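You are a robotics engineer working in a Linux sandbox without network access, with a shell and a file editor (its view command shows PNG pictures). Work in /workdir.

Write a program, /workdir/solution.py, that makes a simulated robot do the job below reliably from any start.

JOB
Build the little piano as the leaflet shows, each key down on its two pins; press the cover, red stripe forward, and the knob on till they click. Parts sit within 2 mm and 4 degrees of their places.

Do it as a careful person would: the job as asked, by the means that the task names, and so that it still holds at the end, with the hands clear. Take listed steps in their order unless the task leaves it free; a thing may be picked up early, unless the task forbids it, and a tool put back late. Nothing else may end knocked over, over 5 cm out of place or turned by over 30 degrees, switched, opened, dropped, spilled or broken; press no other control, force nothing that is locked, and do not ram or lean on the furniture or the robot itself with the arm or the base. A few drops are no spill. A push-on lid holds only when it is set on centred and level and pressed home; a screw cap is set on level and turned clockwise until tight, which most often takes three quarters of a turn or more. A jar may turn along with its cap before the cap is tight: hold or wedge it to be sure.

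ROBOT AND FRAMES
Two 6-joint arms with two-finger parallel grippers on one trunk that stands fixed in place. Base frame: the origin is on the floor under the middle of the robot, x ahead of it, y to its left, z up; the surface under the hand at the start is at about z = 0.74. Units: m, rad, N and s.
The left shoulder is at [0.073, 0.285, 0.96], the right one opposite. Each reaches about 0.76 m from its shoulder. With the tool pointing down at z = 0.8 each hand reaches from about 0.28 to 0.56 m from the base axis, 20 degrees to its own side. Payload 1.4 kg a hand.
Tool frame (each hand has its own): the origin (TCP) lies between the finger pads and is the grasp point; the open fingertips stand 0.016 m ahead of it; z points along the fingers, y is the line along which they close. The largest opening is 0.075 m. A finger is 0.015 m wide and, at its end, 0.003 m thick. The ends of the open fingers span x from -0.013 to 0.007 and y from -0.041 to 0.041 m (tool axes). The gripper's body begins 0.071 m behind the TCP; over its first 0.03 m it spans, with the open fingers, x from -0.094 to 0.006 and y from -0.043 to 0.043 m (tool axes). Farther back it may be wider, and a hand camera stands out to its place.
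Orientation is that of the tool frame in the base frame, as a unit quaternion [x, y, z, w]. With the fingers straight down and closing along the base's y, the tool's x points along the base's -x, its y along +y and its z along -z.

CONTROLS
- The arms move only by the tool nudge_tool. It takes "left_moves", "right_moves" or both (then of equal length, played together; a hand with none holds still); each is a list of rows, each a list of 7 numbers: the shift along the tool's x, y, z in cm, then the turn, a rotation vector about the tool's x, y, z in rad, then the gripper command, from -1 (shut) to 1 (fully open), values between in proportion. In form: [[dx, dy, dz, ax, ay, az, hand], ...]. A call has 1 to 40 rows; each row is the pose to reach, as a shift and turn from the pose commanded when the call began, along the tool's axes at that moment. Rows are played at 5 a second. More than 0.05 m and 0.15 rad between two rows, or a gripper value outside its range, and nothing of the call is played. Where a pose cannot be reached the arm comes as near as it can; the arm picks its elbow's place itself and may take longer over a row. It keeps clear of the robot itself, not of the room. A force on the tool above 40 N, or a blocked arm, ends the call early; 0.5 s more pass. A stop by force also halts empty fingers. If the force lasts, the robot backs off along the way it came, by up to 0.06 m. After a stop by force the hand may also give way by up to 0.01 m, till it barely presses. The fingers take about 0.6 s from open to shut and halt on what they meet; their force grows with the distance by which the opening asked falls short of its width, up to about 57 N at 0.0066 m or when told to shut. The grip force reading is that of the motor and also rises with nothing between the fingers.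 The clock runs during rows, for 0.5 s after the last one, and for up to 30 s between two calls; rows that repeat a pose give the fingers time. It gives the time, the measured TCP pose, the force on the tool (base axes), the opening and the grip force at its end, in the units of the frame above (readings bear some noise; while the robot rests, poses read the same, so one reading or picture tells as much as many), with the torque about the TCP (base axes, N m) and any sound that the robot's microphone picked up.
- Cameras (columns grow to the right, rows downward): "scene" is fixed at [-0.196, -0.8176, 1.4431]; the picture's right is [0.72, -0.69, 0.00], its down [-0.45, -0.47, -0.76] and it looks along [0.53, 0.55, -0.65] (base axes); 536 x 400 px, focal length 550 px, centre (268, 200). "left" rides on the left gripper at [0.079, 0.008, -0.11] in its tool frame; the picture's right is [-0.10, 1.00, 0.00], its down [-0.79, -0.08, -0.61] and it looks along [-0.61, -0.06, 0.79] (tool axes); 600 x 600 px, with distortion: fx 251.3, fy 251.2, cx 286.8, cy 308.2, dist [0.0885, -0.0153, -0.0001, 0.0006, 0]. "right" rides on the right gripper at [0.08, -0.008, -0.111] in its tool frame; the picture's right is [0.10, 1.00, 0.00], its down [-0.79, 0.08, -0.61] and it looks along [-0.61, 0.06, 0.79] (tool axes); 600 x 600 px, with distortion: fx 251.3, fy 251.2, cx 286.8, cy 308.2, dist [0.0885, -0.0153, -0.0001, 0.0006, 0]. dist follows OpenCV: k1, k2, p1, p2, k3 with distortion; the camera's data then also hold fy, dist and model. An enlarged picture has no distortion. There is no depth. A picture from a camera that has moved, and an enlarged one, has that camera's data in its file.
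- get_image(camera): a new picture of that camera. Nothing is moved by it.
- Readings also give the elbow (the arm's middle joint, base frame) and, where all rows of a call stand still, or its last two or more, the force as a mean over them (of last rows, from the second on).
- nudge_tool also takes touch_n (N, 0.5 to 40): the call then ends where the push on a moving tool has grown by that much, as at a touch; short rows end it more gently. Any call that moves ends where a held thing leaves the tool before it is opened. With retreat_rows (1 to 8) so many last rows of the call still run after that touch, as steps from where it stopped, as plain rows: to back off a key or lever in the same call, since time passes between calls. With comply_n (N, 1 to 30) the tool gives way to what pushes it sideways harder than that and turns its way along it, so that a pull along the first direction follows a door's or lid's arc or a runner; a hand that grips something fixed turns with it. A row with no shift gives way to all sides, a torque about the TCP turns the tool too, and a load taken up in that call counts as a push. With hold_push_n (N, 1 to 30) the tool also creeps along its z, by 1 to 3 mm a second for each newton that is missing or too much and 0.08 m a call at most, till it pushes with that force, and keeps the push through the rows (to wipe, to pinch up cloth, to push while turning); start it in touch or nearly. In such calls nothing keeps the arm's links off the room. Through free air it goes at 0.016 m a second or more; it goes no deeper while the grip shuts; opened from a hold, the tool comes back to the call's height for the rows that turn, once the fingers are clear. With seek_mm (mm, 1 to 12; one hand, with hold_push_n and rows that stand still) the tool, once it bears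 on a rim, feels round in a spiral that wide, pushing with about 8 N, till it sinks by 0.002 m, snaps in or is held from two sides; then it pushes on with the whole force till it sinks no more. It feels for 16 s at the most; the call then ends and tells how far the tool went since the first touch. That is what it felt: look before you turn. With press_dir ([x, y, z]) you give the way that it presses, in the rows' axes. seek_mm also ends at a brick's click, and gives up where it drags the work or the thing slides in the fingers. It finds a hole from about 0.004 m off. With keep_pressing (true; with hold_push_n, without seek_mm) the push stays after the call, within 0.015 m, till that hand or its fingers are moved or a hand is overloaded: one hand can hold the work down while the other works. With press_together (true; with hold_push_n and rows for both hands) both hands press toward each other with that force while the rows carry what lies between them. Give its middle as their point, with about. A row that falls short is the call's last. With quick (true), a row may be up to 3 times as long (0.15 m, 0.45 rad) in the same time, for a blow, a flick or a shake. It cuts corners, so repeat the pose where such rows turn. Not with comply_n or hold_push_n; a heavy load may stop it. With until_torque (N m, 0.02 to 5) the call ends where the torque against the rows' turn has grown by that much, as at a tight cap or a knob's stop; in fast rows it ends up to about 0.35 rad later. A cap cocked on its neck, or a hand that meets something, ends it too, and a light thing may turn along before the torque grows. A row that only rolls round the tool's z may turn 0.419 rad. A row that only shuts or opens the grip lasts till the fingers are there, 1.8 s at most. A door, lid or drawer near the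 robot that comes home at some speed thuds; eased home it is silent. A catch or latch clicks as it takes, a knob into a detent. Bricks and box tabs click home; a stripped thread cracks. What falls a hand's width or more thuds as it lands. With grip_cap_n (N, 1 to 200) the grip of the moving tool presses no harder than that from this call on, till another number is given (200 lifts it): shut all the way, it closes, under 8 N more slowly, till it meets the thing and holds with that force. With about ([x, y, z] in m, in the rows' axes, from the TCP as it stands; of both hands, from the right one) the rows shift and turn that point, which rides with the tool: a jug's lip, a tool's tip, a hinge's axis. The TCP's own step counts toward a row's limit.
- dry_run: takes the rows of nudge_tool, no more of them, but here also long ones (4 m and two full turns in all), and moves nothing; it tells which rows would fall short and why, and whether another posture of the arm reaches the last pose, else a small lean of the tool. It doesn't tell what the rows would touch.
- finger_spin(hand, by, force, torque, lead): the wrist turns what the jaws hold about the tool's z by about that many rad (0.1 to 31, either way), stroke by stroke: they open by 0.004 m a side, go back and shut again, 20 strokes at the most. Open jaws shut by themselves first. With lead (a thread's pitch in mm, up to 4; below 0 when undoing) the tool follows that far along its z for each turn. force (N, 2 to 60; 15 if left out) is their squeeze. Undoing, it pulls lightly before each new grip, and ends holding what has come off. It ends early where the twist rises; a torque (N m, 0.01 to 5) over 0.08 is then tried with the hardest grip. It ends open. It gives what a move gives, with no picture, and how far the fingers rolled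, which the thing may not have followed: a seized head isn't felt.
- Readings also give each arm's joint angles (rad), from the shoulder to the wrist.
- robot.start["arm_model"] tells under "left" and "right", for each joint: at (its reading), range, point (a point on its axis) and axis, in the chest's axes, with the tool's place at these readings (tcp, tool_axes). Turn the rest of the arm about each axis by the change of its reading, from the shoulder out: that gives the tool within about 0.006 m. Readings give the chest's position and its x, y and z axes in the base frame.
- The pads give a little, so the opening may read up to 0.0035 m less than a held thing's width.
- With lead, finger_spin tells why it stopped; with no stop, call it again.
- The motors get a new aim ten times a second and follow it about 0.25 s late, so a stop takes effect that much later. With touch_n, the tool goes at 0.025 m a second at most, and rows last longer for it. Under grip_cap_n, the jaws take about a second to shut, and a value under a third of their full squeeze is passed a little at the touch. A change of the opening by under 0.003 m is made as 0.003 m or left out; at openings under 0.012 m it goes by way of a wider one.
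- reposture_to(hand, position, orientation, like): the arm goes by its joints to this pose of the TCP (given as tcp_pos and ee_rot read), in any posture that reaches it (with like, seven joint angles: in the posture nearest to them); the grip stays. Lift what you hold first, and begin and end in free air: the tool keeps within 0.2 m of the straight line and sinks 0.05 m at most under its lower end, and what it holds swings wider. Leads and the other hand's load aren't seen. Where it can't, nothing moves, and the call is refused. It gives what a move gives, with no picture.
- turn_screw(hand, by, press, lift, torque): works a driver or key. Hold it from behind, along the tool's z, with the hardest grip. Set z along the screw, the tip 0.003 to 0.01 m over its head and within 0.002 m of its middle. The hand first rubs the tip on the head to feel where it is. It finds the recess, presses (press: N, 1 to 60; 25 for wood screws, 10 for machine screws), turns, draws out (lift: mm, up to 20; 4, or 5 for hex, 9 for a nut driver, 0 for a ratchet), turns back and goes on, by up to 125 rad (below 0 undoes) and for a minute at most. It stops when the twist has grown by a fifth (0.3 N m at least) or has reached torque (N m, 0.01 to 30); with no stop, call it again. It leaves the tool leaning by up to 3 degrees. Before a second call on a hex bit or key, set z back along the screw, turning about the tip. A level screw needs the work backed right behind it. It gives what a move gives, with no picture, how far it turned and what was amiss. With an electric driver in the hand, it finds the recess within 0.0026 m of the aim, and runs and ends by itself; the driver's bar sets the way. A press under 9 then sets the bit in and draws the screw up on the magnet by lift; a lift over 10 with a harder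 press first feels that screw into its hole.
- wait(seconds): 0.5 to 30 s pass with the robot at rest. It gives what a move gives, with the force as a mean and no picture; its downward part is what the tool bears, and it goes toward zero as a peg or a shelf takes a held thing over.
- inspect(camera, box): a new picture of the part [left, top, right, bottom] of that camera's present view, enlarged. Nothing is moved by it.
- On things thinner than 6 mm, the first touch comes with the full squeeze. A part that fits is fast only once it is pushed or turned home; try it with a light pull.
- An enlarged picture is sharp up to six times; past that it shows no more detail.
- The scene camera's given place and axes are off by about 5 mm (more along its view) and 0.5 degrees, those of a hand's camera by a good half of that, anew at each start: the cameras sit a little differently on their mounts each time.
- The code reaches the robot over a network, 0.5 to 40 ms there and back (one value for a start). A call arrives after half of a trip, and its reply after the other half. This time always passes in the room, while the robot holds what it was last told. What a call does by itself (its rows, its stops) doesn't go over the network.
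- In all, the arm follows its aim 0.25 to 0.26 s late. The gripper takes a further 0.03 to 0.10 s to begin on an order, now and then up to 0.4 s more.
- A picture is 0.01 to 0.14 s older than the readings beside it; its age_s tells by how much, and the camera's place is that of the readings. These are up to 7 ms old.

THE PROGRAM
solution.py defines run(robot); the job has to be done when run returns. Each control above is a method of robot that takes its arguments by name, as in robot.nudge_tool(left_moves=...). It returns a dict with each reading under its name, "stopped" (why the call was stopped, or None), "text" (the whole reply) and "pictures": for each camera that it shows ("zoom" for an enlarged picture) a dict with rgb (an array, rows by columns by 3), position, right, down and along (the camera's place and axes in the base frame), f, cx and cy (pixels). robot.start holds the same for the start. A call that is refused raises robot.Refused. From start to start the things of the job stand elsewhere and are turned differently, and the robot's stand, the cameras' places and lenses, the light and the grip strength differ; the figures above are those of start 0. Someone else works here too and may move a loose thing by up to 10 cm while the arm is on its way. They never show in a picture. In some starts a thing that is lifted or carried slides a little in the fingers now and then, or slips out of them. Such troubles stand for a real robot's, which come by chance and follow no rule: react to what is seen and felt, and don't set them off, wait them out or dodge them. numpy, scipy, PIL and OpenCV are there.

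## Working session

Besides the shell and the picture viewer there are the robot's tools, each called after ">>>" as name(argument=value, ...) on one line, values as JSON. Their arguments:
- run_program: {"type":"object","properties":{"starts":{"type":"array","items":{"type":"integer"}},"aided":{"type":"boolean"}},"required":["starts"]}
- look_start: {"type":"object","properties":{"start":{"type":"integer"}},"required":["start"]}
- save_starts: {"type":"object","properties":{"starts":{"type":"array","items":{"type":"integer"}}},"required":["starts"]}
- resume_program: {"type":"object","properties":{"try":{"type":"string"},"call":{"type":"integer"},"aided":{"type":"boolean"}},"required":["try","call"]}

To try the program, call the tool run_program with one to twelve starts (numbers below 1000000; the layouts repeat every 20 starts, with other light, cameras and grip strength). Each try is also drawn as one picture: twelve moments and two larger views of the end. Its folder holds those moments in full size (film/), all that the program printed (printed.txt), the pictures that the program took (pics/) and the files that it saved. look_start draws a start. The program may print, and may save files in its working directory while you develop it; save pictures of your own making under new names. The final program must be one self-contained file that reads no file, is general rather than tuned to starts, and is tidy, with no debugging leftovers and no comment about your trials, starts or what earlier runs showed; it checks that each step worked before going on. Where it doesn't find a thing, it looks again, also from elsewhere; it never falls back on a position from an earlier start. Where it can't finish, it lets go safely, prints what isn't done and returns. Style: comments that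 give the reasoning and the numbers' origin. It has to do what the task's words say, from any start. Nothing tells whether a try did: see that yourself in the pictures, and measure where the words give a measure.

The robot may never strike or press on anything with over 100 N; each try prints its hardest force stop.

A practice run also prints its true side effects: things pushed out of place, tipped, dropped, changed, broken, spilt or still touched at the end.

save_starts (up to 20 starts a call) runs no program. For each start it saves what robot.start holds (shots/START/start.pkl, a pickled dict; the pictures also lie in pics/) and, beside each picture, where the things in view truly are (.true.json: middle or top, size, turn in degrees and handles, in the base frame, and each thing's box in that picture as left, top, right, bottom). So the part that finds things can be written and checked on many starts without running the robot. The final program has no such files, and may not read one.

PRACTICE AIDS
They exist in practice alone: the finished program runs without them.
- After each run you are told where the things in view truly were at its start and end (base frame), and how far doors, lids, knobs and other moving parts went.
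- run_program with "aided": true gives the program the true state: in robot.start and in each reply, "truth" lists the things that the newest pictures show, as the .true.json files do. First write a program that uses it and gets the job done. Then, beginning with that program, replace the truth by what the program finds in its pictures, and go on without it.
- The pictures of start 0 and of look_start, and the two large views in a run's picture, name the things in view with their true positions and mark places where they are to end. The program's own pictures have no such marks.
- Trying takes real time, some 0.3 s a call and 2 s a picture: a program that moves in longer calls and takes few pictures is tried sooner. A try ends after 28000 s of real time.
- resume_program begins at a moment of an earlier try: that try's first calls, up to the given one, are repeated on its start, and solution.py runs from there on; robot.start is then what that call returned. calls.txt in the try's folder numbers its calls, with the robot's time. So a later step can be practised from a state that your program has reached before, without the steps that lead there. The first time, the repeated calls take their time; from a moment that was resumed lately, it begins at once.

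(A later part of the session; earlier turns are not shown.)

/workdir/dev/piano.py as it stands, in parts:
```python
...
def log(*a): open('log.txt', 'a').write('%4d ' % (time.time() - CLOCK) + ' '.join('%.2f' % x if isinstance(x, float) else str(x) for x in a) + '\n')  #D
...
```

>>> run_program(starts=[106,112,107,117,118,100,101,102,103,104])

```text
start 106: the program ran to its end; ended at 1364 s after 825 calls; force stops 0; side effects: none; picture: runs/044_start106/film.png
truly, at the start (base frame, m): key bed middle [0.335, 0.064, 0.765], turned -84.0 degrees; c note key middle [0.274, 0.35, 0.752], turned -4.0 degrees; sharp key middle [0.385, -0.138, 0.758], turned 73.0 degrees; d note key middle [0.482, 0.34, 0.752], turned -2.0 degrees; sharp key middle [0.363, -0.194, 0.758], turned -91.0 degrees; e note key middle [0.222, 0.352, 0.752], turned -2.0 degrees; f note key middle [0.394, 0.428, 0.753], turned -3.0 degrees; sharp key middle [0.382, -0.245, 0.758], turned -91.0 degrees; g note key middle [0.326, 0.347, 0.752], turned -3.0 degrees; sharp key middle [0.363, -0.286, 0.758], turned -92.0 degrees; a note key middle [0.43, 0.343, 0.752], turned -4.0 degrees; sharp key middle [0.363, -0.332, 0.758], turned -89.0 degrees; b note key middle [0.215, -0.22, 0.752], turned 179.0 degrees; top c note key middle [0.271, -0.272, 0.752], turned 180.0 degrees; key cover middle [0.475, -0.24, 0.754], turned -90.0 degrees; volume knob middle [0.474, 0.451, 0.753], turned 73.0 degrees
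truly, at the end (base frame, m): key bed middle [0.286, 0.041, 0.765], turned -87.0 degrees; c note key middle [0.277, 0.107, 0.767], turned -87.0 degrees; sharp key middle [0.308, -0.024, 0.773], turned -87.0 degrees; d note key middle [0.278, 0.084, 0.767], turned -87.0 degrees; sharp key middle [0.303, 0.071, 0.773], turned -87.0 degrees; e note key middle [0.279, 0.06, 0.767], turned -87.0 degrees; f note key middle [0.28, 0.036, 0.767], turned -87.0 degrees; sharp key middle [0.306, 0.003, 0.773], turned -87.0 degrees; g note key middle [0.282, 0.013, 0.767], turned -87.0 degrees; sharp key middle [0.306, 0.029, 0.773], turned -87.0 degrees; a note key middle [0.283, -0.011, 0.767], turned -87.0 degrees; sharp key middle [0.302, 0.099, 0.773], turned -87.0 degrees; b note key middle [0.284, -0.034, 0.767], turned -87.0 degrees; top c note key middle [0.286, -0.057, 0.767], turned -87.0 degrees; key cover middle [0.359, 0.029, 0.788], turned -87.0 degrees; volume knob middle [0.483, 0.389, 0.755], turned 26.0 degrees
the knob is not to be found 14

start 112: the program ran to its end; ended at 1178 s after 705 calls; force stops 0; side effects: none; picture: runs/044_start112/film.png
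truly, at the start (base frame, m): key bed middle [0.401, 0.019, 0.765], turned -88.0 degrees; c note key middle [0.32, 0.288, 0.752], turned -1.0 degrees; sharp key middle [0.419, -0.212, 0.758], turned -93.0 degrees; d note key middle [0.533, 0.377, 0.753], turned 0.0 degrees; sharp key middle [0.415, -0.258, 0.758], turned -96.0 degrees; e note key middle [0.268, 0.288, 0.752], turned 1.0 degrees; f note key middle [0.424, 0.288, 0.752], turned 2.0 degrees; sharp key middle [0.411, -0.304, 0.758], turned -95.0 degrees; g note key middle [0.372, 0.288, 0.752], turned 0.0 degrees; sharp key middle [0.407, -0.35, 0.758], turned -97.0 degrees; a note key middle [0.476, 0.288, 0.752], turned -1.0 degrees; sharp key middle [0.403, -0.395, 0.758], turned -94.0 degrees; b note key middle [0.266, -0.272, 0.752], turned 174.0 degrees; top c note key middle [0.317, -0.276, 0.752], turned 176.0 degrees; key cover middle [0.523, -0.313, 0.754], turned -95.0 degrees; volume knob middle [0.414, 0.42, 0.753], turned 81.0 degrees
truly, at the end (base frame, m): key bed middle [0.357, -0.007, 0.765], turned -100.0 degrees; c note key middle [0.363, 0.06, 0.767], turned -100.0 degrees; sharp key middle [0.373, -0.023, 0.773], turned -100.0 degrees; d note key middle [0.36, 0.037, 0.767], turned -100.0 degrees; sharp key middle [0.369, -0.049, 0.773], turned -100.0 degrees; e note key middle [0.355, 0.014, 0.767], turned -100.0 degrees; f note key middle [0.35, -0.01, 0.767], turned -100.0 degrees; sharp key middle [0.385, 0.046, 0.773], turned -101.0 degrees; g note key middle [0.346, -0.033, 0.767], turned -100.0 degrees; sharp key middle [0.364, -0.075, 0.773], turned -100.0 degrees; a note key middle [0.343, -0.056, 0.767], turned -100.0 degrees; sharp key middle [0.381, 0.019,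 0.773], turned -100.0 degrees; b note key middle [0.338, -0.079, 0.767], turned -100.0 degrees; top c note key middle [0.334, -0.102, 0.767], turned -100.0 degrees; key cover middle [0.425, -0.035, 0.788], turned -100.0 degrees; volume knob middle [0.357, 0.097, 0.788], turned 52.0 degrees
built

start 107: the program ran to its end; ended at 1125 s after 680 calls; force stops 0; side effects: none; picture: runs/044_start107/film.png
truly, at the start (base frame, m): key bed middle [0.475, 0.01, 0.765], turned -97.0 degrees; c note key middle [0.367, 0.283, 0.752], turned -1.0 degrees; sharp key middle [0.461, -0.21, 0.758], turned -87.0 degrees; d note key middle [0.58, 0.353, 0.752], turned -173.0 degrees; sharp key middle [0.462, -0.256, 0.758], turned -90.0 degrees; e note key middle [0.315, 0.283, 0.752], turned 1.0 degrees; f note key middle [0.471, 0.283, 0.752], turned 2.0 degrees; sharp key middle [0.463, -0.302, 0.758], turned -89.0 degrees; g note key middle [0.419, 0.283, 0.752], turned 0.0 degrees; sharp key middle [0.464, -0.348, 0.758], turned -91.0 degrees; a note key middle [0.523, 0.283, 0.752], turned -1.0 degrees; sharp key middle [0.465, -0.394, 0.758], turned -88.0 degrees; b note key middle [0.311, -0.261, 0.752], turned 8.0 degrees; top c note key middle [0.367, -0.284, 0.752], turned -178.0 degrees; key cover middle [0.575, -0.3, 0.754], turned -89.0 degrees; volume knob middle [0.445, 0.408, 0.753], turned -90.0 degrees
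truly, at the end (base frame, m): key bed middle [0.385, -0.032, 0.765], turned -90.0 degrees; c note key middle [0.379, 0.035, 0.767], turned -90.0 degrees; sharp key middle [0.403, -0.098, 0.773], turned -90.0 degrees; d note key middle [0.379, 0.011, 0.767], turned -90.0 degrees; sharp key middle [0.403, -0.072, 0.773], turned -90.0 degrees; e note key middle [0.379, -0.012, 0.767], turned -90.0 degrees; f note key middle [0.379, -0.036, 0.767], turned -90.0 degrees; sharp key middle [0.404, 0.025, 0.773], turned -90.0 degrees; g note key middle [0.379, -0.06, 0.767], turned -90.0 degrees; sharp key middle [0.403, -0.045, 0.773], turned -90.0 degrees; a note key middle [0.378, -0.083, 0.767], turned -90.0 degrees; sharp key middle [0.404, -0.003, 0.773], turned -90.0 degrees; b note key middle [0.379, -0.106, 0.767], turned -90.0 degrees; top c note key middle [0.379, -0.13, 0.767], turned -90.0 degrees; key cover middle [0.456, -0.048, 0.788], turned -90.0 degrees; volume knob middle [0.367, 0.07, 0.788], turned -109.0 degrees
built

start 117: the program ran to its end; ended at 1116 s after 674 calls; force stops 0; side effects: none; picture: runs/044_start117/film.png
truly, at the start (base frame, m): key bed middle [0.362, -0.031, 0.765], turned 84.0 degrees; c note key middle [0.363, 0.244, 0.752], turned -4.0 degrees; sharp key middle [0.463, -0.248, 0.758], turned -88.0 degrees; d note key middle [0.571, 0.232, 0.752], turned -2.0 degrees; sharp key middle [0.463, -0.294, 0.758], turned -91.0 degrees; e note key middle [0.311, 0.247, 0.752], turned -2.0 degrees; f note key middle [0.467, 0.238, 0.752], turned -1.0 degrees; sharp key middle [0.463, -0.34, 0.758], turned -90.0 degrees; g note key middle [0.417, 0.23, 0.752], turned 170.0 degrees; sharp key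 middle [0.463, -0.386, 0.758], turned -92.0 degrees; a note key middle [0.519, 0.235, 0.752], turned -4.0 degrees; sharp key middle [0.463, -0.432, 0.758], turned -89.0 degrees; b note key middle [0.315, -0.32, 0.752], turned 179.0 degrees; top c note key middle [0.367, -0.32, 0.752], turned -179.0 degrees; key cover middle [0.575, -0.34, 0.754], turned -90.0 degrees; volume knob middle [0.448, 0.364, 0.753], turned -93.0 degrees
truly, at the end (base frame, m): key bed middle [0.353, -0.03, 0.765], turned -92.0 degrees; c note key middle [0.349, 0.036, 0.767], turned -92.0 degrees; sharp key middle [0.372, -0.002, 0.773], turned -91.0 degrees; d note key middle [0.348, 0.013, 0.767], turned -92.0 degrees; sharp key middle [0.37, -0.07, 0.773], turned -92.0 degrees; e note key middle [0.347, -0.011, 0.767], turned -92.0 degrees; f note key middle [0.347, -0.034, 0.767], turned -92.0 degrees; sharp key middle [0.371, -0.043, 0.773], turned -92.0 degrees; g note key middle [0.346, -0.057, 0.767], turned -92.0 degrees; sharp key middle [0.373, 0.026, 0.773], turned -92.0 degrees; a note key middle [0.345, -0.081, 0.767], turned -92.0 degrees; sharp key middle [0.369, -0.097, 0.773], turned -92.0 degrees; b note key middle [0.344, -0.105, 0.767], turned -92.0 degrees; top c note key middle [0.344, -0.128, 0.767], turned -92.0 degrees; key cover middle [0.424, -0.048, 0.788], turned -92.0 degrees; volume knob middle [0.337, 0.072, 0.788], turned -107.0 degrees
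built

start 118: the program ran to its end; ended at 1521 s after 905 calls; force stops 0; side effects: none; picture: runs/044_start118/film.png
truly, at the start (base frame, m): key bed middle [0.374, 0.025, 0.765], turned -1.0 degrees; c note key middle [0.264, 0.35, 0.752], turned -3.0 degrees; sharp key middle [0.363, -0.148, 0.758], turned -88.0 degrees; d note key middle [0.471, 0.341, 0.752], turned -1.0 degrees; sharp key middle [0.363, -0.194, 0.758], turned -91.0 degrees; e note key middle [0.212, 0.352, 0.752], turned -1.0 degrees; f note key middle [0.367, 0.345, 0.752], turned 0.0 degrees; sharp key middle [0.363, -0.24, 0.758], turned -90.0 degrees; g note key middle [0.315, 0.348, 0.752], turned -2.0 degrees; sharp key middle [0.363, -0.286, 0.758], turned -92.0 degrees; a note key middle [0.419, 0.343, 0.752], turned -3.0 degrees; sharp key middle [0.363, -0.332, 0.758], turned -89.0 degrees; b note key middle [0.215, -0.22, 0.752], turned 179.0 degrees; top c note key middle [0.267, -0.22, 0.752], turned -179.0 degrees; key cover middle [0.475, -0.24, 0.754], turned -90.0 degrees; volume knob middle [0.452, 0.471, 0.753], turned 95.0 degrees
truly, at the end (base frame, m): key bed middle [0.302, 0.045, 0.765], turned -89.0 degrees; c note key middle [0.295, 0.111, 0.767], turned -89.0 degrees; sharp key middle [0.319, 0.102, 0.773], turned -89.0 degrees; d note key middle [0.295, 0.087, 0.767], turned -89.0 degrees; sharp key middle [0.321, 0.005, 0.773], turned -89.0 degrees; e note key middle [0.295, 0.064, 0.767], turned -89.0 degrees; f note key middle [0.296, 0.04, 0.767], turned -89.0 degrees; sharp key middle [0.321, -0.022, 0.773], turned -89.0 degrees; g note key middle [0.296, 0.016, 0.767], turned -89.0 degrees; sharp key middle [0.32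, 0.032, 0.773], turned -89.0 degrees; a note key middle [0.297, -0.007, 0.767], turned -89.0 degrees; sharp key middle [0.32, 0.074, 0.773], turned -89.0 degrees; b note key middle [0.297, -0.03, 0.767], turned -89.0 degrees; top c note key middle [0.298, -0.054, 0.767], turned -89.0 degrees; key cover middle [0.374, 0.03, 0.788], turned -89.0 degrees; volume knob middle [0.281, 0.146, 0.788], turned 72.0 degrees
built

start 100: the program ran to its end; ended at 1034 s after 635 calls; force stops 0; side effects: none; picture: runs/044_start100/film.png
truly, at the start (base frame, m): key bed middle [0.332, -0.132, 0.765], turned 173.0 degrees; c note key middle [0.272, 0.136, 0.752], turned 0.0 degrees; sharp key middle [0.367, -0.357, 0.758], turned -88.0 degrees; d note key middle [0.479, 0.14, 0.752], turned 2.0 degrees; sharp key middle [0.367, -0.403, 0.758], turned -91.0 degrees; e note key middle [0.22, 0.134, 0.752], turned 2.0 degrees; f note key middle [0.376, 0.138, 0.752], turned 3.0 degrees; sharp key middle [0.366, -0.449, 0.758], turned -90.0 degrees; g note key middle [0.324, 0.137, 0.752], turned 1.0 degrees; sharp key middle [0.366, -0.495, 0.758], turned -92.0 degrees; a note key middle [0.427, 0.139, 0.752], turned 0.0 degrees; sharp key middle [0.366, -0.541, 0.758], turned -89.0 degrees; b note key middle [0.219, -0.428, 0.752], turned 179.0 degrees; top c note key middle [0.271, -0.428, 0.752], turned -179.0 degrees; key cover middle [0.479, -0.449, 0.754], turned -90.0 degrees; volume knob middle [0.347, 0.262, 0.753], turned -89.0 degrees
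truly, at the end (base frame, m): key bed middle [0.287, -0.09, 0.765], turned -93.0 degrees; c note key middle [0.284, -0.024, 0.767], turned -93.0 degrees; sharp key middle [0.305, -0.104, 0.773], turned -93.0 degrees; d note key middle [0.283, -0.047, 0.767], turned -93.0 degrees; sharp key middle [0.303, -0.13, 0.773], turned -93.0 degrees; e note key middle [0.282, -0.07, 0.767], turned -93.0 degrees; f note key middle [0.281, -0.094, 0.767], turned -93.0 degrees; sharp key middle [0.307, -0.062, 0.773], turned -93.0 degrees; g note key middle [0.279, -0.117, 0.767], turned -93.0 degrees; sharp key middle [0.308, -0.034, 0.773], turned -93.0 degrees; a note key middle [0.278, -0.141, 0.767], turned -93.0 degrees; sharp key middle [0.303, -0.157, 0.773], turned -93.0 degrees; b note key middle [0.277, -0.165, 0.767], turned -93.0 degrees; top c note key middle [0.276, -0.187, 0.767], turned -93.0 degrees; key cover middle [0.358, -0.109, 0.788], turned -93.0 degrees; volume knob middle [0.274, 0.012, 0.788], turned -88.0 degrees
built

start 101: the program ran to its end; ended at 1127 s after 687 calls; force stops 0; side effects: none; picture: runs/044_start101/film.png
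truly, at the start (base frame, m): key bed middle [0.304, -0.035, 0.765], turned 81.0 degrees; c note key middle [0.27, 0.238, 0.752], turned -1.0 degrees; sharp key middle [0.363, -0.248, 0.758], turned -88.0 degrees; d note key middle [0.478, 0.238, 0.752], turned 1.0 degrees; sharp key middle [0.363, -0.294, 0.758], turned -91.0 degrees; e note key middle [0.218, 0.238, 0.752], turned 1.0 degrees; f note key middle [0.374, 0.238, 0.752], turned 2.0 degrees; sharp key middle [0.363, -0.34, 0.758], turned -90.0 degrees; g note key middle [0.323, 0.248, 0.752], turned -3.0 degrees; sharp key middle [0.363, -0.386, 0.758], turned -92.0 degrees; a note key middle [0.426, 0.238, 0.752], turned -1.0 degrees; sharp key middle [0.294, -0.426, 0.758], turned 91.0 degrees; b note key middle [0.215, -0.32, 0.752], turned 179.0 degrees; top c note key middle [0.267, -0.32, 0.752], turned -179.0 degrees; key cover middle [0.475, -0.34, 0.754], turned -90.0 degrees; volume knob middle [0.348, 0.363, 0.753], turned -90.0 degrees
truly, at the end (base frame, m): key bed middle [0.279, -0.024, 0.765], turned -88.0 degrees; c note key middle [0.271, 0.042, 0.767], turned -88.0 degrees; sharp key middle [0.297, 0.006, 0.773], turned -88.0 degrees; d note key middle [0.271, 0.019, 0.767], turned -88.0 degrees; sharp key middle [0.298, -0.036, 0.773], turned -88.0 degrees; e note key middle [0.272, -0.005, 0.767], turned -88.0 degrees; f note key middle [0.273, -0.028, 0.767], turned -88.0 degrees; sharp key middle [0.299, -0.063, 0.773], turned -88.0 degrees; g note key middle [0.275, -0.052, 0.767], turned -88.0 degrees; sharp key middle [0.296, 0.033, 0.773], turned -88.0 degrees; a note key middle [0.275, -0.075, 0.767], turned -88.0 degrees; sharp key middle [0.3, -0.089, 0.773],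 turned -88.0 degrees; b note key middle [0.277, -0.099, 0.767], turned -88.0 degrees; top c note key middle [0.277, -0.122, 0.767], turned -88.0 degrees; key cover middle [0.351, -0.037, 0.788], turned -88.0 degrees; volume knob middle [0.257, 0.077, 0.788], turned -102.0 degrees
built

start 102: the program ran to its end; ended at 1078 s after 652 calls; force stops 0; side effects: none; picture: runs/044_start102/film.png
truly, at the start (base frame, m): key bed middle [0.421, -0.09, 0.765], turned -149.0 degrees; c note key middle [0.374, 0.207, 0.752], turned -3.0 degrees; sharp key middle [0.462, -0.298, 0.758], turned -88.0 degrees; d note key middle [0.582, 0.201, 0.752], turned -1.0 degrees; sharp key middle [0.462, -0.344, 0.758], turned -91.0 degrees; e note key middle [0.322, 0.208, 0.752], turned -1.0 degrees; f note key middle [0.478, 0.204, 0.752], turned 0.0 degrees; sharp key middle [0.463, -0.39, 0.758], turned -90.0 degrees; g note key middle [0.426, 0.205, 0.752], turned -2.0 degrees; sharp key middle [0.462, -0.436, 0.758], turned -92.0 degrees; a note key middle [0.53, 0.202, 0.752], turned -3.0 degrees; sharp key middle [0.462, -0.482, 0.758], turned -89.0 degrees; b note key middle [0.315, -0.37, 0.752], turned 179.0 degrees; top c note key middle [0.367, -0.37, 0.752], turned -179.0 degrees; key cover middle [0.575, -0.39, 0.754], turned -90.0 degrees; volume knob middle [0.515, 0.32, 0.753], turned -7.0 degrees
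truly, at the end (base frame, m): key bed middle [0.372, -0.036, 0.765], turned -91.0 degrees; c note key middle [0.367, 0.031, 0.767], turned -91.0 degrees; sharp key middle [0.39, -0.102, 0.773], turned -91.0 degrees; d note key middle [0.367, 0.008, 0.767], turned -91.0 degrees; sharp key middle [0.391, -0.049, 0.773], turned -91.0 degrees; e note key middle [0.366, -0.016, 0.767], turned -91.0 degrees; f note key middle [0.366, -0.04, 0.767], turned -91.0 degrees; sharp key middle [0.39, -0.075, 0.773], turned -91.0 degrees; g note key middle [0.366, -0.063, 0.767], turned -91.0 degrees; sharp key middle [0.392, 0.021, 0.773], turned -91.0 degrees; a note key middle [0.366, -0.087, 0.767], turned -91.0 degrees; sharp key middle [0.391, -0.007, 0.773], turned -91.0 degrees; b note key middle [0.365, -0.11, 0.767], turned -91.0 degrees; top c note key middle [0.365, -0.134, 0.767], turned -90.0 degrees; key cover middle [0.444, -0.052, 0.788], turned -91.0 degrees; volume knob middle [0.355, 0.066, 0.788], turned -12.0 degrees
built

start 103: the program ran to its end; ended at 1109 s after 662 calls; force stops 0; side effects: none; picture: runs/044_start103/film.png
truly, at the start (base frame, m): key bed middle [0.472, 0.038, 0.765], turned -14.0 degrees; c note key middle [0.367, 0.34, 0.752], turned -4.0 degrees; sharp key middle [0.46, -0.149, 0.758], turned -85.0 degrees; d note key middle [0.574, 0.328, 0.752], turned -2.0 degrees; sharp key middle [0.462, -0.195, 0.758], turned -88.0 degrees; e note key middle [0.315, 0.343, 0.752], turned -2.0 degrees; f note key middle [0.47, 0.334, 0.752], turned -1.0 degrees; sharp key middle [0.465, -0.224, 0.758], turned 95.0 degrees; g note key middle [0.418, 0.337, 0.752], turned -3.0 degrees; sharp key middle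 [0.467, -0.287, 0.758], turned -89.0 degrees; a note key middle [0.454, 0.467, 0.752], turned 87.0 degrees; sharp key middle [0.469, -0.333, 0.758], turned -86.0 degrees; b note key middle [0.316, -0.229, 0.752], turned -178.0 degrees; top c note key middle [0.364, -0.272, 0.752], turned 180.0 degrees; key cover middle [0.577, -0.235, 0.754], turned -87.0 degrees; volume knob middle [0.582, 0.441, 0.753], turned -39.0 degrees
truly, at the end (base frame, m): key bed middle [0.38, 0.002, 0.765], turned -85.0 degrees; c note key middle [0.368, 0.068, 0.767], turned -85.0 degrees; sharp key middle [0.395, 0.032, 0.773], turned -85.0 degrees; d note key middle [0.37, 0.045, 0.767], turned -85.0 degrees; sharp key middle [0.459, -0.188, 0.75], turned 91.0 degrees; e note key middle [0.372, 0.021, 0.767], turned -85.0 degrees; f note key middle [0.373, -0.002, 0.767], turned -85.0 degrees; sharp key middle [0.462, -0.272, 0.758], turned 91.0 degrees; g note key middle [0.376, -0.025, 0.767], turned -85.0 degrees; sharp key middle [0.399, -0.009, 0.773], turned -85.0 degrees; a note key middle [0.378, -0.049, 0.767], turned -85.0 degrees; sharp key middle [0.393, 0.061, 0.773], turned -85.0 degrees; b note key middle [0.38, -0.073, 0.767], turned -85.0 degrees; top c note key middle [0.381, -0.096, 0.767], turned -85.0 degrees; key cover middle [0.575, -0.242, 0.754], turned -85.0 degrees; volume knob middle [0.582, 0.441, 0.753], turned -39.0 degrees
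there is no room to lay the sharp down 11

start 104: the program ran to its end; ended at 1420 s after 834 calls; force stops 0; side effects: none; picture: runs/044_start104/film.png
truly, at the start (base frame, m): key bed middle [0.439, -0.056, 0.765], turned -3.0 degrees; c note key middle [0.419, 0.246, 0.752], turned -2.0 degrees; sharp key middle [0.514, -0.258, 0.758], turned -89.0 degrees; d note key middle [0.627, 0.243, 0.752], turned 0.0 degrees; sharp key middle [0.514, -0.304, 0.758], turned -92.0 degrees; e note key middle [0.367, 0.247, 0.752], turned 0.0 degrees; f note key middle [0.523, 0.245, 0.752], turned 1.0 degrees; sharp key middle [0.513, -0.35, 0.758], turned -91.0 degrees; g note key middle [0.471, 0.245, 0.752], turned -1.0 degrees; sharp key middle [0.512, -0.396, 0.758], turned -93.0 degrees; a note key middle [0.575, 0.244, 0.752], turned -2.0 degrees; sharp key middle [0.512, -0.442, 0.758], turned -90.0 degrees; b note key middle [0.366, -0.328, 0.752], turned 178.0 degrees; top c note key middle [0.418, -0.328, 0.752], turned -180.0 degrees; key cover middle [0.625, -0.351, 0.754], turned -91.0 degrees; volume knob middle [0.499, 0.37, 0.753], turned -91.0 degrees
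truly, at the end (base frame, m): key bed middle [0.42, -0.032, 0.765], turned -89.0 degrees; c note key middle [0.413, 0.034, 0.767], turned -89.0 degrees; sharp key middle [0.439, -0.098, 0.773], turned -89.0 degrees; d note key middle [0.413, 0.011, 0.767], turned -89.0 degrees; sharp key middle [0.438, 0.025, 0.773], turned -89.0 degrees; e note key middle [0.414, -0.013, 0.767], turned -89.0 degrees; f note key middle [0.415, -0.037, 0.767], turned -89.0 degrees; sharp key middle [0.439, -0.071, 0.773], turned -89.0 degrees; g note key middle [0.415, -0.06, 0.767], turned -89.0 degrees; sharp key middle [0.438, -0.003, 0.773], turned -89.0 degrees; a note key middle [0.414, -0.083, 0.767], turned -89.0 degrees; sharp key middle [0.439, -0.045, 0.773], turned -89.0 degrees; b note key middle [0.415, -0.107, 0.767], turned -89.0 degrees; top c note key middle [0.416, -0.13, 0.767], turned -89.0 degrees; key cover middle [0.492, -0.047, 0.788], turned -89.0 degrees; volume knob middle [0.4, 0.069, 0.788], turned -101.0 degrees
built
```

```bash
cd /workdir; python3 dev/lg.py 044 | cut -c1-420
```

```text
== 044_start100
cal [1.2 1.6 2.2] ssssssstroke right 33/33 
C right b0 p10 s0 c0.3 !again0.17 S S
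E right b0 p10 s0 c0.3 !again0.12
G right b0 p10 s-6 c0.6 !again0.12
cover right b1 p0 s0 c0.0 z0.1 !PLAY right stopped in row 8 (right hand): the held thing left the tool; the commanded pose is now the measured one None 0.00 [] !SLIPPED [ 491.6 -463.9  792.2  127.3 -126.8    0.7]
knob left b0 p0 s0 c0.0 z0.3... G....! G![0.0, 0.7, -1.7, 9.6, 1.0, 1.3, 10.3] . P1
quiet: 14
== 044_start101
cal [0.9 1.8 1.9] sssssssstroke left 28/46 stroke right 21/21 
sharp right b0 p0 s0 c0.0 !again0.53
sharp right b1 p0 s0 c0.0 !again0.54 S S
sharp right b1 p0 s0 c0.0 z0.2 !set down [ 308.1 -395.2  744.     0.     0.     0. ]
knob left b0 p0 s0 c0.0 z-1.4.. G.... G![0.0, -0.9, -0.8, 10.3, 1.0, 0.5, 9.7] .! P1
quiet: 14
== 044_start102
cal [1.1 1.7 2.2] sssssssstroke right 23/23 stroke left 4/4 
sharp right b0 p0 s0 c0.0 !closer0.46 z0.3.... G. f-0.1
sharp right b0 p0 s0 c0.0 !closer0.49 z-0.3... G. f-0.4
sharp right b0 p0 s0 c0.0 !closer0.48 z0.4... G. f-0.4
cover right b1 p0 s-6 c0.3 z-0.8 !PLAY right stopped in row 3 (right hand): the held thing left the tool; the commanded pose is now the measured one None 40.20 []... G. P1
knob left b0 p0 s0 c0.0 z0.0... G....! G![0.0, -0.0, -1.8, 9.9, 0.1, 1.3, 9.5] . P1
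quiet: 10
== 044_start103
cal [1.4 2.3 2.4] ssssssssstroke left 32/32 stroke left 4/4 stroke left 4/4 
E left b0 p0 s0 c0.0 z-0.1.......!. G. f0.5
F left b0 p0 s0 c0.0 z-0.3 !hold[78.6, 73.0, 0.3, 1.8, -1.6, 7.1, -0.3, -0.6].... G. f0.6
G left b0 p10 s0 c0.3 z-2.7! z-0.6... G. f0.5
A left b1 p0 s0 c0.0 z0.0 !set down [457.5 408.9 744.    0.    0.   30. ]
top C right b0 p0 s0 c0.0 z-0.8!... G. f-1.0
sharp right b0 p10 s0 c0.3 !again0.30
sharp right b1 p0 s0 c0.0 z-1.0 !set down [ 460.9 -245.3  744.     0.     0.     0. ] !set down [ 460.9 -245.3  744.     0.     0.     0. ] !set down [ 452.3 -235.9  744.     0.     0.    60. ] !set down [ 477.3 -192.   744.     0.     0.   120. ] !set down [ 460.9 -232.5  744.     0.     0.   180. ] !STUCK there is no room to lay the sharp down !set down [ 460.9 -270.3  744.     0.     0.     0. ] !set down [ 479.8 
quiet: 7
== 044_start104
cal [1.1 2.2 2.8] sssssssstroke right 29/29 stroke left 3/3 stroke left 3/3 stroke left 3/3 stroke left 3/3 stroke left 3/3 
C left b0 p0 s0 c0.0 z0.1.......! G. f0.5
sharp right b0 p0 s0 c0.0 z-4.0! z3.5! z1.3... G. f0.1
cover right b1 p20 s-16 c3.3 z2.4 z3.4! z4.0! !hold[28.8, 68.9, -0.8, 0.5, -1.4, -0.0, 0.8, 0.8] !hold[30.2, 65.4, -0.5, 0.6, -1.3, 0.0, 0.9, 0.8] !hold[30.2, 65.7, -0.5, 0.5, -1.3, 0.0, 0.7, 0.8] !hold[26.4, 64.5, -0.4, 0.5, -1.3, 0.0, 0.7, 0.8] !hold[26.8, 64.4, -0.3, 0.5, -1.3, 0.0, 0.7, 0.8] !hold[25.0, 65.7, -0.6, 0.5, -1.3, 0.1, 0.7, 0.8] !set down [ 493.2 -266.7  744.     0.     0.   180. ]
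quiet: 13
== 044_start106
cal [1.6 2.6 3.3] ssssssssssstroke left 7/7 
F left b0 p0 s0 c0.0 z-0.3 !PLAY left stopped in row 9 (left hand): the held thing left the tool; the commanded pose is now the measured one None 0.00 [] !SLIPPED [ 405.   431.7  796.8 -120.9  130.8   -0.3]
sharp right b0 p0 s0 c0.0 !closer0.44 z-1.6 !hold[82.2, 78.7, 0.1, -8.8, -2.6, -1.1, -0.2, -0.1]... G. f0.1
sharp right b1 p0 s0 c0.0 z0.2 !set down [ 396.3 -196.2  744.     0.     0.    30. ]
knob left b0 p20 s0 c1.4 !again0.00 S S S S S S S S S S S S S S S S S S S S S S S S S S S S S S S S S !STUCK the knob is not to be found
quiet: 16
== 044_start107
cal [0.8 1.4 2.1] ssssssssstroke left 12/12 
sharp right b0 p0 s0 c0.0 z-3.4! z-0.3.. G. f-0.4
sharp right b0 p0 s0 c0.0 !closer0.44 z-0.4... G. f-0.3
sharp right b0 p0 s0 c0.0 !closer0.51 z0.3... G. f0.1
cover right b1 p10 s-6 c0.6 z1.5... G....!. G![0.0, -1.2, 1.1, 4.8, -1.2, 1.5, 3.2] ..... G![0.0, -0.9, 0.8, 5.2, -0.9, 1.4, 3.5] .... G![0.0, 1.0, 0.5, 7.0, 1.0, 0.4, 7.2] . P1
knob left b0 p0 s0 c0.0 z0.9... G....! G![0.0, -2.2, -0.6, 10.4, -0.8, -0.1, 6.4] . P1
quiet: 10
== 044_start112
cal [1.4 1.9 4.1] sssssssstroke left 7/7 stroke left 20/20 
 !bed[10.6, 1.8] !bed[37.3, 12.3]
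F left b0 p0 s0 c0.0 z-1.6 !hold[79.3, 52.7, -0.1, -0.5, 1.9, -1.9, -0.3, -0.3]... G. f0.5
sharp right b0 p0 s0 c0.0 !closer0.49 z-0.5... G. f0.1
knob left b0 p0 s0 c0.0 z2.9! z3.2! z3.5!... G. P1
quiet: 15
== 044_start117
cal [1.4 2.5 3. ] sssssssssssstroke left 39/52 stroke left 16/16 stroke left 4/4 stroke left 12/12 
 !bed[0.0, 1.0] !bed[26.9, 9.8]
top C right b0 p0 s0 c0.0 z-0.5 !hold[68.3, 54.6, 0.1, -1.3, -0.1, 0.1, 0.0, 0.5]. !hold[84.7, 54.5, -0.0, -0.0, 0.1, -0.0, 0.0, -0.0]. !hold[83.5, 54.6, -0.0, 0.0, 0.0, 0.0, 0.0, -0.1]. G. f0.6
cover right b1 p0 s-6 c0.3 z-1.9 z-0.5 !PLAY right stopped in row 3 (right hand): the held thing left the tool; the commanded pose is now the measured one None 40.30 [].... G. P1
quiet: 13
== 044_start118
cal [ 2.6  9.3 48.4] cal [1.4 2.1 3.1] sssssssstroke left 33/33 
sharp right b0 p10 s0 c0.3 !again0.30
sharp right b0 p10 s0 c0.3 !again0.42
sharp right b0 p10 s0 c0.3 !again0.44
sharp right b0 p0 s0 c0.0 z0.0... G....! G![9.8, -1.2, 0.6, 20.4, -1.3, 0.6, 19.9] ... G![8.2, 1.7, -1.1, 20.1, 0.9, -1.1, 20.3] .... G![8.14, -0.9, 0.4, 18.7, -0.8, 0.4, 18.4] . f-0.4
cover right b1 p0 s0 c0.0 z-1.0.... G...!..... G![1.23, 1.6, 1.3, 7.2, 1.6, 1.4, 8.2] ...... G![1.28, 0.3, -0.3, 7.3, 0.3, -0.0, 7.1] ..... G![1.32, 0.3, -2.4, 6.0, 0.3, -2.1, 6.8] ..... G![1.44, 0.6, 0.7, 7.6, 0.6, 0.9, 7.6] ..... G![1.48, 0.9, 0.1, 8.3, 0.9, -0.8, 8.6] . P0! f2.9!
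quiet: 13
```

```bash
cd /workdir; grep -n "pick sharp right back1" -B12 -A40 runs/044_start103/log.txt | cut -c1-170 | tail -62; grep -n "pick F" -A14 runs/044_start106/log.txt | cut -c1-170 | head -40
```

```text
405- 735    land [0.8 1.7 1.7 0.8 1.8 1.3] [ 2.3 -3.3  6.4 -4.9 -2.2  4.7] 470
406- 737    bed [80.2 83.6] [-0.9 -0.8 -0.7 -0.   0.2  0.3]
407- 737   holes [-0.5  1.7 27.1 -1.   1.7 26.7]
408- 739    land [ 0.8 -0.2  1.   0.7  0.3  0.8] [ 3.1 -1.8  5.8 -4.  -2.5  2.1] 469
409- 741    land [ 0.2 -0.3  0.6  0.2 -0.4  0.5] [ 3.6 -1.   5.7 -4.6 -2.5  2.7] 469
410- 743    bed [79.9 83.4] [-0.  -0.1 -0.1 -0.   0.  -0.1]
411- 743   holes [ 0.3  0.2 25.4  0.4  0.2 25.4]
412- 746    glide 5.64 [ 0.1 -0.5  5.5  0.2 -0.5  5.5] [1.0, -0.1, 2.5]
413- 748    bed [80.5 80.4] [-0.3 -0.2 -0.   0.   0.   0. ]
414- 748   holes [ 0.4 -0.3  5.5  0.5 -0.3  5.5]
415- 753   felt 0.15 0 [1.4, -0.5, 7.9]
416- 754 CHECKPOINT 612 sharp
417: 755 pick sharp right back1 pitch0 slant0 cost0.0 room 20.00
418- 758    again 0.77 1.53 [-4.5  3.   1.6  1.1  0.4  2. ] 740.37
419- 758    rim 0.04
420- 759    land [-0.8 -0.7 -1. ] [ 3.4 -2.1  4.8 -4.6  0.1  2.1] 444
421- 761    closer 0.74 [-1.6  0.1 -1.4  0.2 -0.1 -0.3]
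422- 762    at pick [-0.5  1.6 -1. ]
423- 763    width 11.50 [  0.   14.4  25.  127.2 127.2  -0.3]
424- 764 set down [ 460.9 -245.3  744.     0.     0.     0. ]
425- 769    land [-0.4 -0.   1. ] [ 3.8 -2.5  8.1 -9.9 -0.9  4.3] 388
426- 774 set down [ 460.9 -245.3  744.     0.     0.     0. ]
427- 777    land [-1.4  0.7  1.1] [  3.4  -0.1   6.6 -12.3  -2.7   5.7] 388
428- 782 set down [ 452.3 -235.9  744.     0.     0.    60. ]
429- 786    land [1.  0.8 2.2] [  3.8   2.2   8.5 -14.3  -5.7   4.7] 406
430- 792 set down [ 477.3 -192.   744.     0.     0.   120. ]
431- 797    land [-0.3  0.5  2.5] [  2.3   3.3  12.5 -20.9  -3.8   3.7] 444
432- 800 set down [ 460.9 -232.5  744.     0.     0.   180. ]
433- 805    land [-2.1  2.1  4.3] [ -0.6  11.5  10.  -27.   -5.6   2.5] 398
434- 808    land [-0.5  0.   4. ] [  0.2  18.7   8.4 -30.   -7.6  -0. ] 398
435- 812 STUCK there is no room to lay the sharp down
436- 813 set down [ 460.9 -270.3  744.     0.     0.     0. ]
437- 819    land [ 4.8 19.8  8.5] [ -1.1  20.7  13.1 -26.6 -30.    0.6] 387
438- 822    land [ 2.4 11.1 -4. ] [ -0.7  11.5   9.5  -8.8 -30.   -0. ] 387
439- 825 set down [ 479.8 -276.4  744.     0.     0.    90. ]
440- 830    land [-2.5 -7.5 -7. ] [  2.1   1.9   7.6  -5.6 -12.1   0.8] 434
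441- 832    land [-1.2 -2.2 -3.3] [ 1.3 -3.1  7.7 -5.  -3.6  1.8] 434
122: 317 pick F left back0 pitch0 slant0 cost0.0 room 20.00
123- 321    again 0.86 1.00 [-0.5 -1.2 -0.8  0.1 -1.1  0.4] 742.75
124- 321    rim 0.22
125- 322    land [-0.8 -0.2  0.6] [ 1.1 -3.7 -2.4 -1.2 -2.5 -1. ] 371
126- 324    closer 0.75 [ 0.8 -0.9 -0.1  0.1  0.  -0.2]
127- 324    at pick [-0.5 -0.4 -0.8]
128- 325    width 11.50 [   0.     4.7   24.7  127.1 -127.1    0.3]
129- 328    hangs 0.22 [26.8 15.6]
130- 330    prise [   0.    64.    23.   127.3 -127.3    0. ] -1 [2.4, np.float64(3.55)]
131- 332    land [-0.2 -0.4  1.1] [ 1.4 -2.4 -1.9 -4.  -2.8  0.3] 405
132- 334    on rim [[-3.8 63.3  7.9]] 11.80
133: 353 pick F left back0 pitch0 slant0 cost0.0 room 20.00
134- 356    again 0.89 1.00 [-1.   0.9  2.4 -0.2 -0.3 -0.1] 745.07
135- 356    rim 0.22
136- 358    land [ 0.3 -0.3 -0.7] [ 2.5 -2.7 -3.1 -1.4 -3.6 -0.4] 370
137- 359    closer 0.74 [-0.  -0.1 -0.5  0.  -0.  -0. ]
138- 360    at pick [-0.3 -0.4 -0.3]
139- 361    width 11.80 [   0.     4.6   25.2 -127.2  127.2    0.1]
140- 362 PLAY left stopped in row 9 (left hand): the held thing left the tool; the commanded pose is now the measured one None 0.00 []
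141- 363 SLIPPED [ 405.   431.7  796.8 -120.9  130.8   -0.3]
142: 363 pick F left back0 pitch0 slant0 cost0.0 room 20.00
143- 366    again 0.83 1.00 [-1.4  3.6  0.6 -0.1 -0.1  0.3] 745.16
144- 366    rim 0.23
145- 367    land [0.9 0.7 0. ] [ 1.8 -3.9 -1.1 -1.  -2.8 -2.2] 370
146- 368    closer 0.76 [ 0.7 -0.8 -0.6  0.2  0.  -0.1]
147- 369    at pick [-0.3  0.2  0.2]
148- 370    width 11.50 [   0.     5.2   25.7  127.1 -127.1    0.4]
149- 372    hangs 0.23 [25.1 18.1]
150- 375    prise [   0.    64.    23.  -127.3  127.3    0. ] -1 [2.43, np.float64(3.5)]
151- 377    land [0.2 0.3 0.4] [-0.1 -3.9 -0.5 -1.3  0.8 -1.5] 403
152- 379    on rim [[-1.3 64.4  6.5]] 11.80
153: 397 pick F left back0 pitch0 slant0 cost0.0 room 20.00
154- 399    again 0.76 1.00 [ 4.1  4.4  1.7  0.  -0.3 -1. ] 746.35
155- 399    rim 0.21
156- 400    land [ 0.2  0.6 -1.5] [ 0.5 -7.4  1.9 -1.1 -1.7 -1.5] 376
157- 402    closer 0.77 [-0.2  0.3 -0.3  0.1  0.  -0. ]
158- 403    at pick [-0.2 -0.1  0.8]
159- 404    width 11.50 [   0.     4.8   26.3 -127.3  127.3    0. ]
160- 406    hangs 0.21 [24.4 22.5]
161- 409    prise [   0.    64.    23.  -127.3  127.3    0. ] -1 [2.25, np.float64(3.64)]
```

View /workdir/runs/044_start106/film.png

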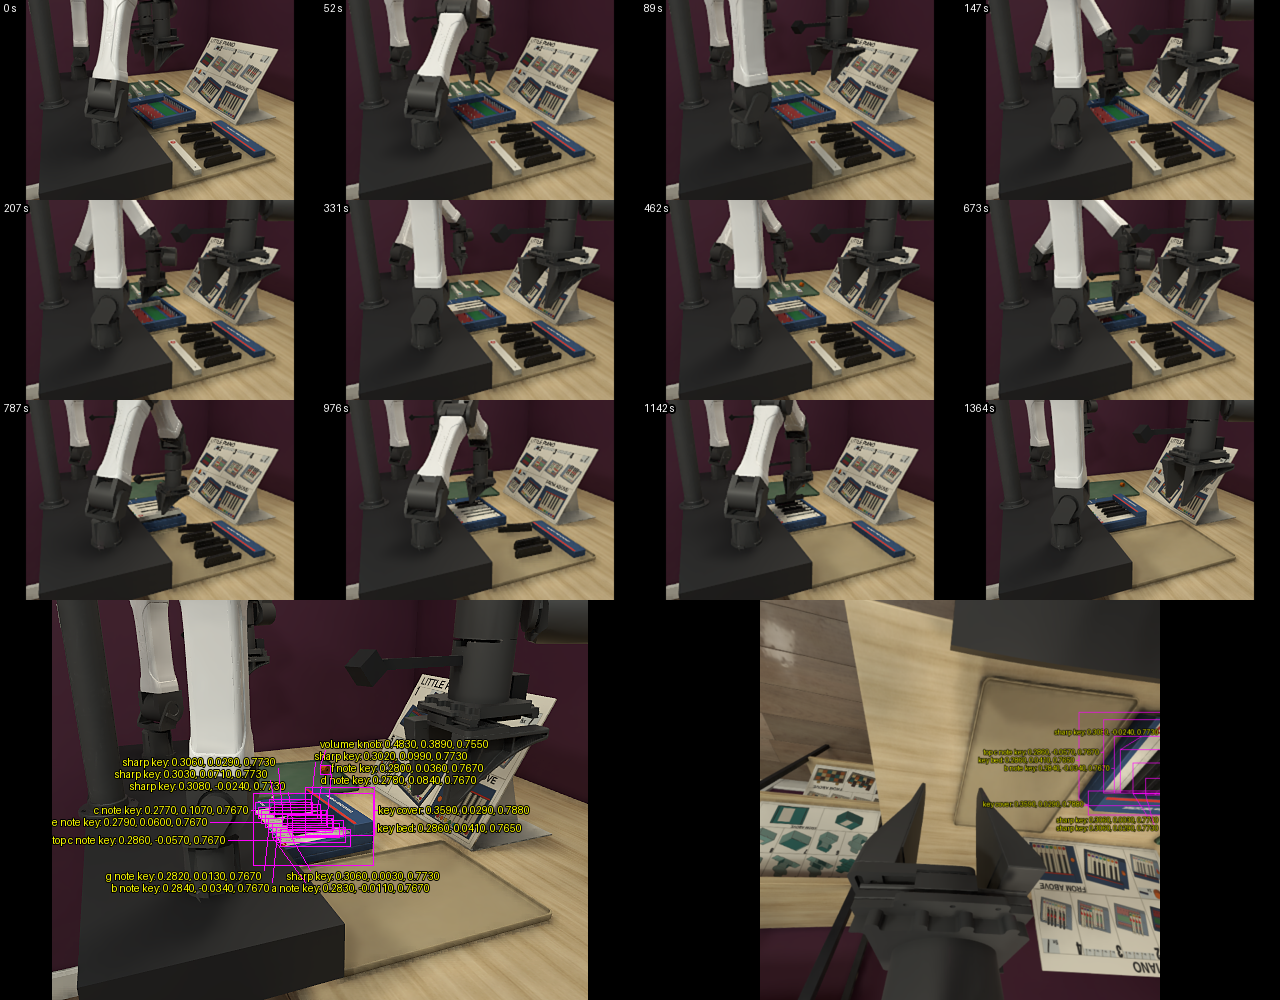

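```bash
cd /workdir; cat > dev/t44.py <<'E'
import sys,glob,re,numpy as np
def nums(s): return [float(x) for x in re.findall(r'-?\d+\.?\d*',s)]
want=sys.argv[1]
for d in sorted(sum([glob.glob('/workdir/runs/%s*'%p) for p in sys.argv[2:]],[])):
    on=False; out=[]; g=False
    for l in open(d+'/log.txt'):
        l=l[5:].strip(); w=l.split()
        if not w: continue
        if w[0]=='pick': on=w[1]==want; 
        if not on: continue
        if w[0]=='holes':
            if g: e=nums(l); out.append('(%s)>(%s)'%(' '.join('%g'%v for i,v in enumerate(pre) if i%3<2),' '.join('%g'%v for v in e))); g=False
            pre=nums(l)
        if w[0]=='glide': g=True
        if w[0]=='pressed': out.append('P'+w[1]+str(nums(l)[1:]))
    print(d[-7:],*out)
E
python3 dev/t44.py cover 042 044; python3 dev/t44.py knob 042 044
```

```text
start33 (-0.7 -0.2 -0.7 -0)>(-0.5 -0.2 3.2 -0.5 -0.1 1.6) P1[-2.3, 0.0, 1.2, -2.4, 0.0, -4.5]
start34 (0.2 -0.1 0.2 -0.2)>(0.6 -0.6 7 0.6 -0.6 7.5) (0.3 -0.2 0.3 0.2)>(0.8 -1 7.4 0.8 -0.6 7.8) (0.1 -0.2 0.1 0)>(1.1 -0.6 7.5 1.1 0.2 9.2) (-0 0 -0 0.2)>(0.4 -0.3 7.7 0.4 -0.2 7.2) (0.1 -0.1 0.1 -0.6)>(0.2 -0.3 7.4 0.2 -0.8 8) (0.2 0.3 0.2 -0.5)>(0.6 -1.4 5.1 0.6 -1.6 4.8) (0.3 -0.2 0.3 0.1)>(0.9 0.5 7.5 0.9 -0.2 7.9) (-0.1 -0.6 -0.1 -0.1)>(0.4 0 7 0.4 -0.7 7.3) (-0.3 0.3 -0.3 -0)>(-0.5 0.6 8.3 -0.5 0.4 9) (-0.6 0.4 -0.6 -0.3)>(-0.1 0.2 3.9 -0.1 -0.6 3.3) P1[-1.1, -1.5, 1.1, -1.1, -1.9, -0.6]
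start35 (-0 0.1 -0 0.2)>(-0.9 0.4 2.2 -0.9 0.7 1.6) P1[-1.6, -0.5, -1.3, -1.6, -0.2, -2.2]
start36 (0.4 0.6 0.4 -0.1)>(0.4 -0.1 8.1 0.4 -1.4 5.2) (0.3 -0.4 0.3 -0.1)>(0.2 -0.9 6.3 0.2 -1.3 5.2) (-0.5 -0.3 -0.5 -0.2)>(-0.4 -1.2 7.1 -0.4 -0.5 6.5) (0.3 -0.3 0.3 -0.2)>(0.2 0.4 6.5 0.2 0.1 5.6) (-0 -0.2 -0 0.3)>(-0.5 0.1 7.4 -0.5 0.8 6.6) (-0 0.1 -0 0.3)>(1 -0.8 5.2 1 -1.3 5.4) (0.2 0.2 0.1 -0.2)>(-0.1 -0.3 0.8 -0.1 -0.5 1.5) P1[-1.1, -0.8, -1.3, -1.1, -0.7, 0.5]
start37
start38
start39 (0.1 0.3 0.1 0.2)>(-0.1 -0.3 1.4 -0.1 -0 1.3) P1[-0.9, 0.2, 0.3, -0.9, 0.4, 0.2]
start51 (-0.3 0.3 -0.3 0.3)>(-0.2 -0.6 3.2 -0.2 -0.1 3.1) P1[-1.5, -0.5, 2.7, -1.5, -0.5, -1.1]
tart100 (-0.1 0.1 -0.1 0.3)>(0.2 0.1 2.5 0.2 0.1 2.4) P1[-0.5, -0.0, 0.8, -0.5, -0.0, 0.9]
tart101 (0.5 0.4 0.5 0.6)>(-0.4 0 2.2 -0.4 -0.7 1.9) P1[-0.3, 0.9, 0.1, -0.3, 0.3, -0.0]
tart102 (0.3 -0.4 0.3 -0.3)>(-0.4 0.9 4.6 -0.4 -0.1 4.3) P1[1.7, 2.9, -5.5, 1.5, -0.7, 1.7]
tart103
tart104 (-0.5 0.5 -0.5 0.1)>(-0.5 -0.5 2.1 -0.5 -1 1.1) P1[-2.1, -0.6, 2.1, -2.2, -1.4, -1.2]
tart106 (-0.4 0.3 -0.4 0.2)>(0 -0.6 1.3 0 -1 1.5) P1[-0.7, -1.3, 0.3, -0.7, -1.2, 0.0]
tart107 (-0.1 0 -0.1 -0)>(-0.9 0.9 5 -0.9 1.2 3.5) (0.1 -0.2 0.1 -0.1)>(-0.8 0.5 5.1 -0.8 0.8 3.8) (-0.2 -0.3 -0.2 -0.8)>(0.4 0.1 7.6 0.4 -0 7.5) (-0.2 -0.5 -0.2 -0.5)>(-0.4 0.5 1 -0.4 0.2 1) P1[-0.8, -0.5, 0.3, -0.8, -0.8, -0.5]
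tart112 (0.4 0.3 0.4 0.5)>(0.1 0.4 1.9 0.1 0.6 2.3) P1[-1.0, -0.3, 1.1, -1.0, 0.1, 1.6]
tart117 (0.2 0 0.2 0.1)>(-0.2 -0.5 2 -0.2 -0.3 1.7) P1[-1.0, -1.0, -0.6, -1.1, -0.6, -1.3]
tart118 (0.2 -0.1 0.2 -0)>(0.8 0.7 7.5 0.8 0.8 8.1) (0.3 -0.1 0.3 0.2)>(0.5 -0.3 7.4 0.5 0.2 7.8) (-0.4 0 -0.4 -0.3)>(0.1 -2.4 7.1 0.1 -2 7.4) (-0 -0.3 -0 0.2)>(0.5 0.7 7.6 0.5 0.7 7.9) (0.2 0.1 0.2 -0.2)>(0.8 -0.3 8.7 0.8 -0.7 9.1) (0 0.3 0 0.3)>(0.5 -1.3 3.7 0.5 -1.5 3.1) P0[-1.5, -1.7, 1.8, -1.5, -1.4, 1.0]
start33 (-0.4 -0.4)>(-0 -0.2 10.7) (0.7 -0.3)>(0.2 0.3 10.4) (0.5 0.1)>(-0.4 -0.9 2.1) P1[-0.4, 1.3, 0.9]
start34 (-0.3 0.5)>(0.1 0.7 0.9) P1[0.4, 1.2, -0.4]
start35 (-0 -0.2)>(0.4 0.4 0.9) P1[0.4, 1.5, -0.1]
start36 (0.2 -0)>(0.1 0.3 2.1) P1[0.8, 0.3, 0.8]
start37
start38
start39 (0.1 -0.1)>(-0 0.6 0.5) P1[-0.1, 1.0, -0.5]
start51 (0.2 -0.2)>(0.4 0.6 1.4) P1[-0.5, 1.5, 0.4]
tart100 (-0.1 -0.5)>(0.1 -1.3 10.4) (-0.1 -0.2)>(0.1 0.6 0.8) P1[0.2, 1.4, -0.4]
tart101 (0.2 -0.5)>(-0.1 -2 11.1) (-0.2 0.3)>(0.3 0.3 0.7) P1[0.4, 1.0, -0.7]
tart102 (0.1 -0.6)>(-0.5 -1.6 10.7) (-0.5 -0.2)>(0.1 0.5 1.3) P1[-0.1, 1.1, -0.1]
tart103
tart104 (0.2 0.1)>(0.2 0.5 0.8) P1[0.6, 1.2, -0.3]
tart106
tart107 (-0.2 -0.3)>(-0.9 -1.5 11.3) (0 -0.6)>(0.1 0.3 1.7) P1[0.2, 1.0, 0.9]
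tart112 (0.3 0.1)>(0.5 0.5 0.8) P1[0.1, 1.2, -0.5]
tart117 (-0.1 -0.1)>(0.5 0.4 1.3) P1[1.6, -0.1, -0.2]
tart118 (-0 -0.1)>(-0.2 0.9 1.4) P1[0.5, 0.9, 0.1]
```

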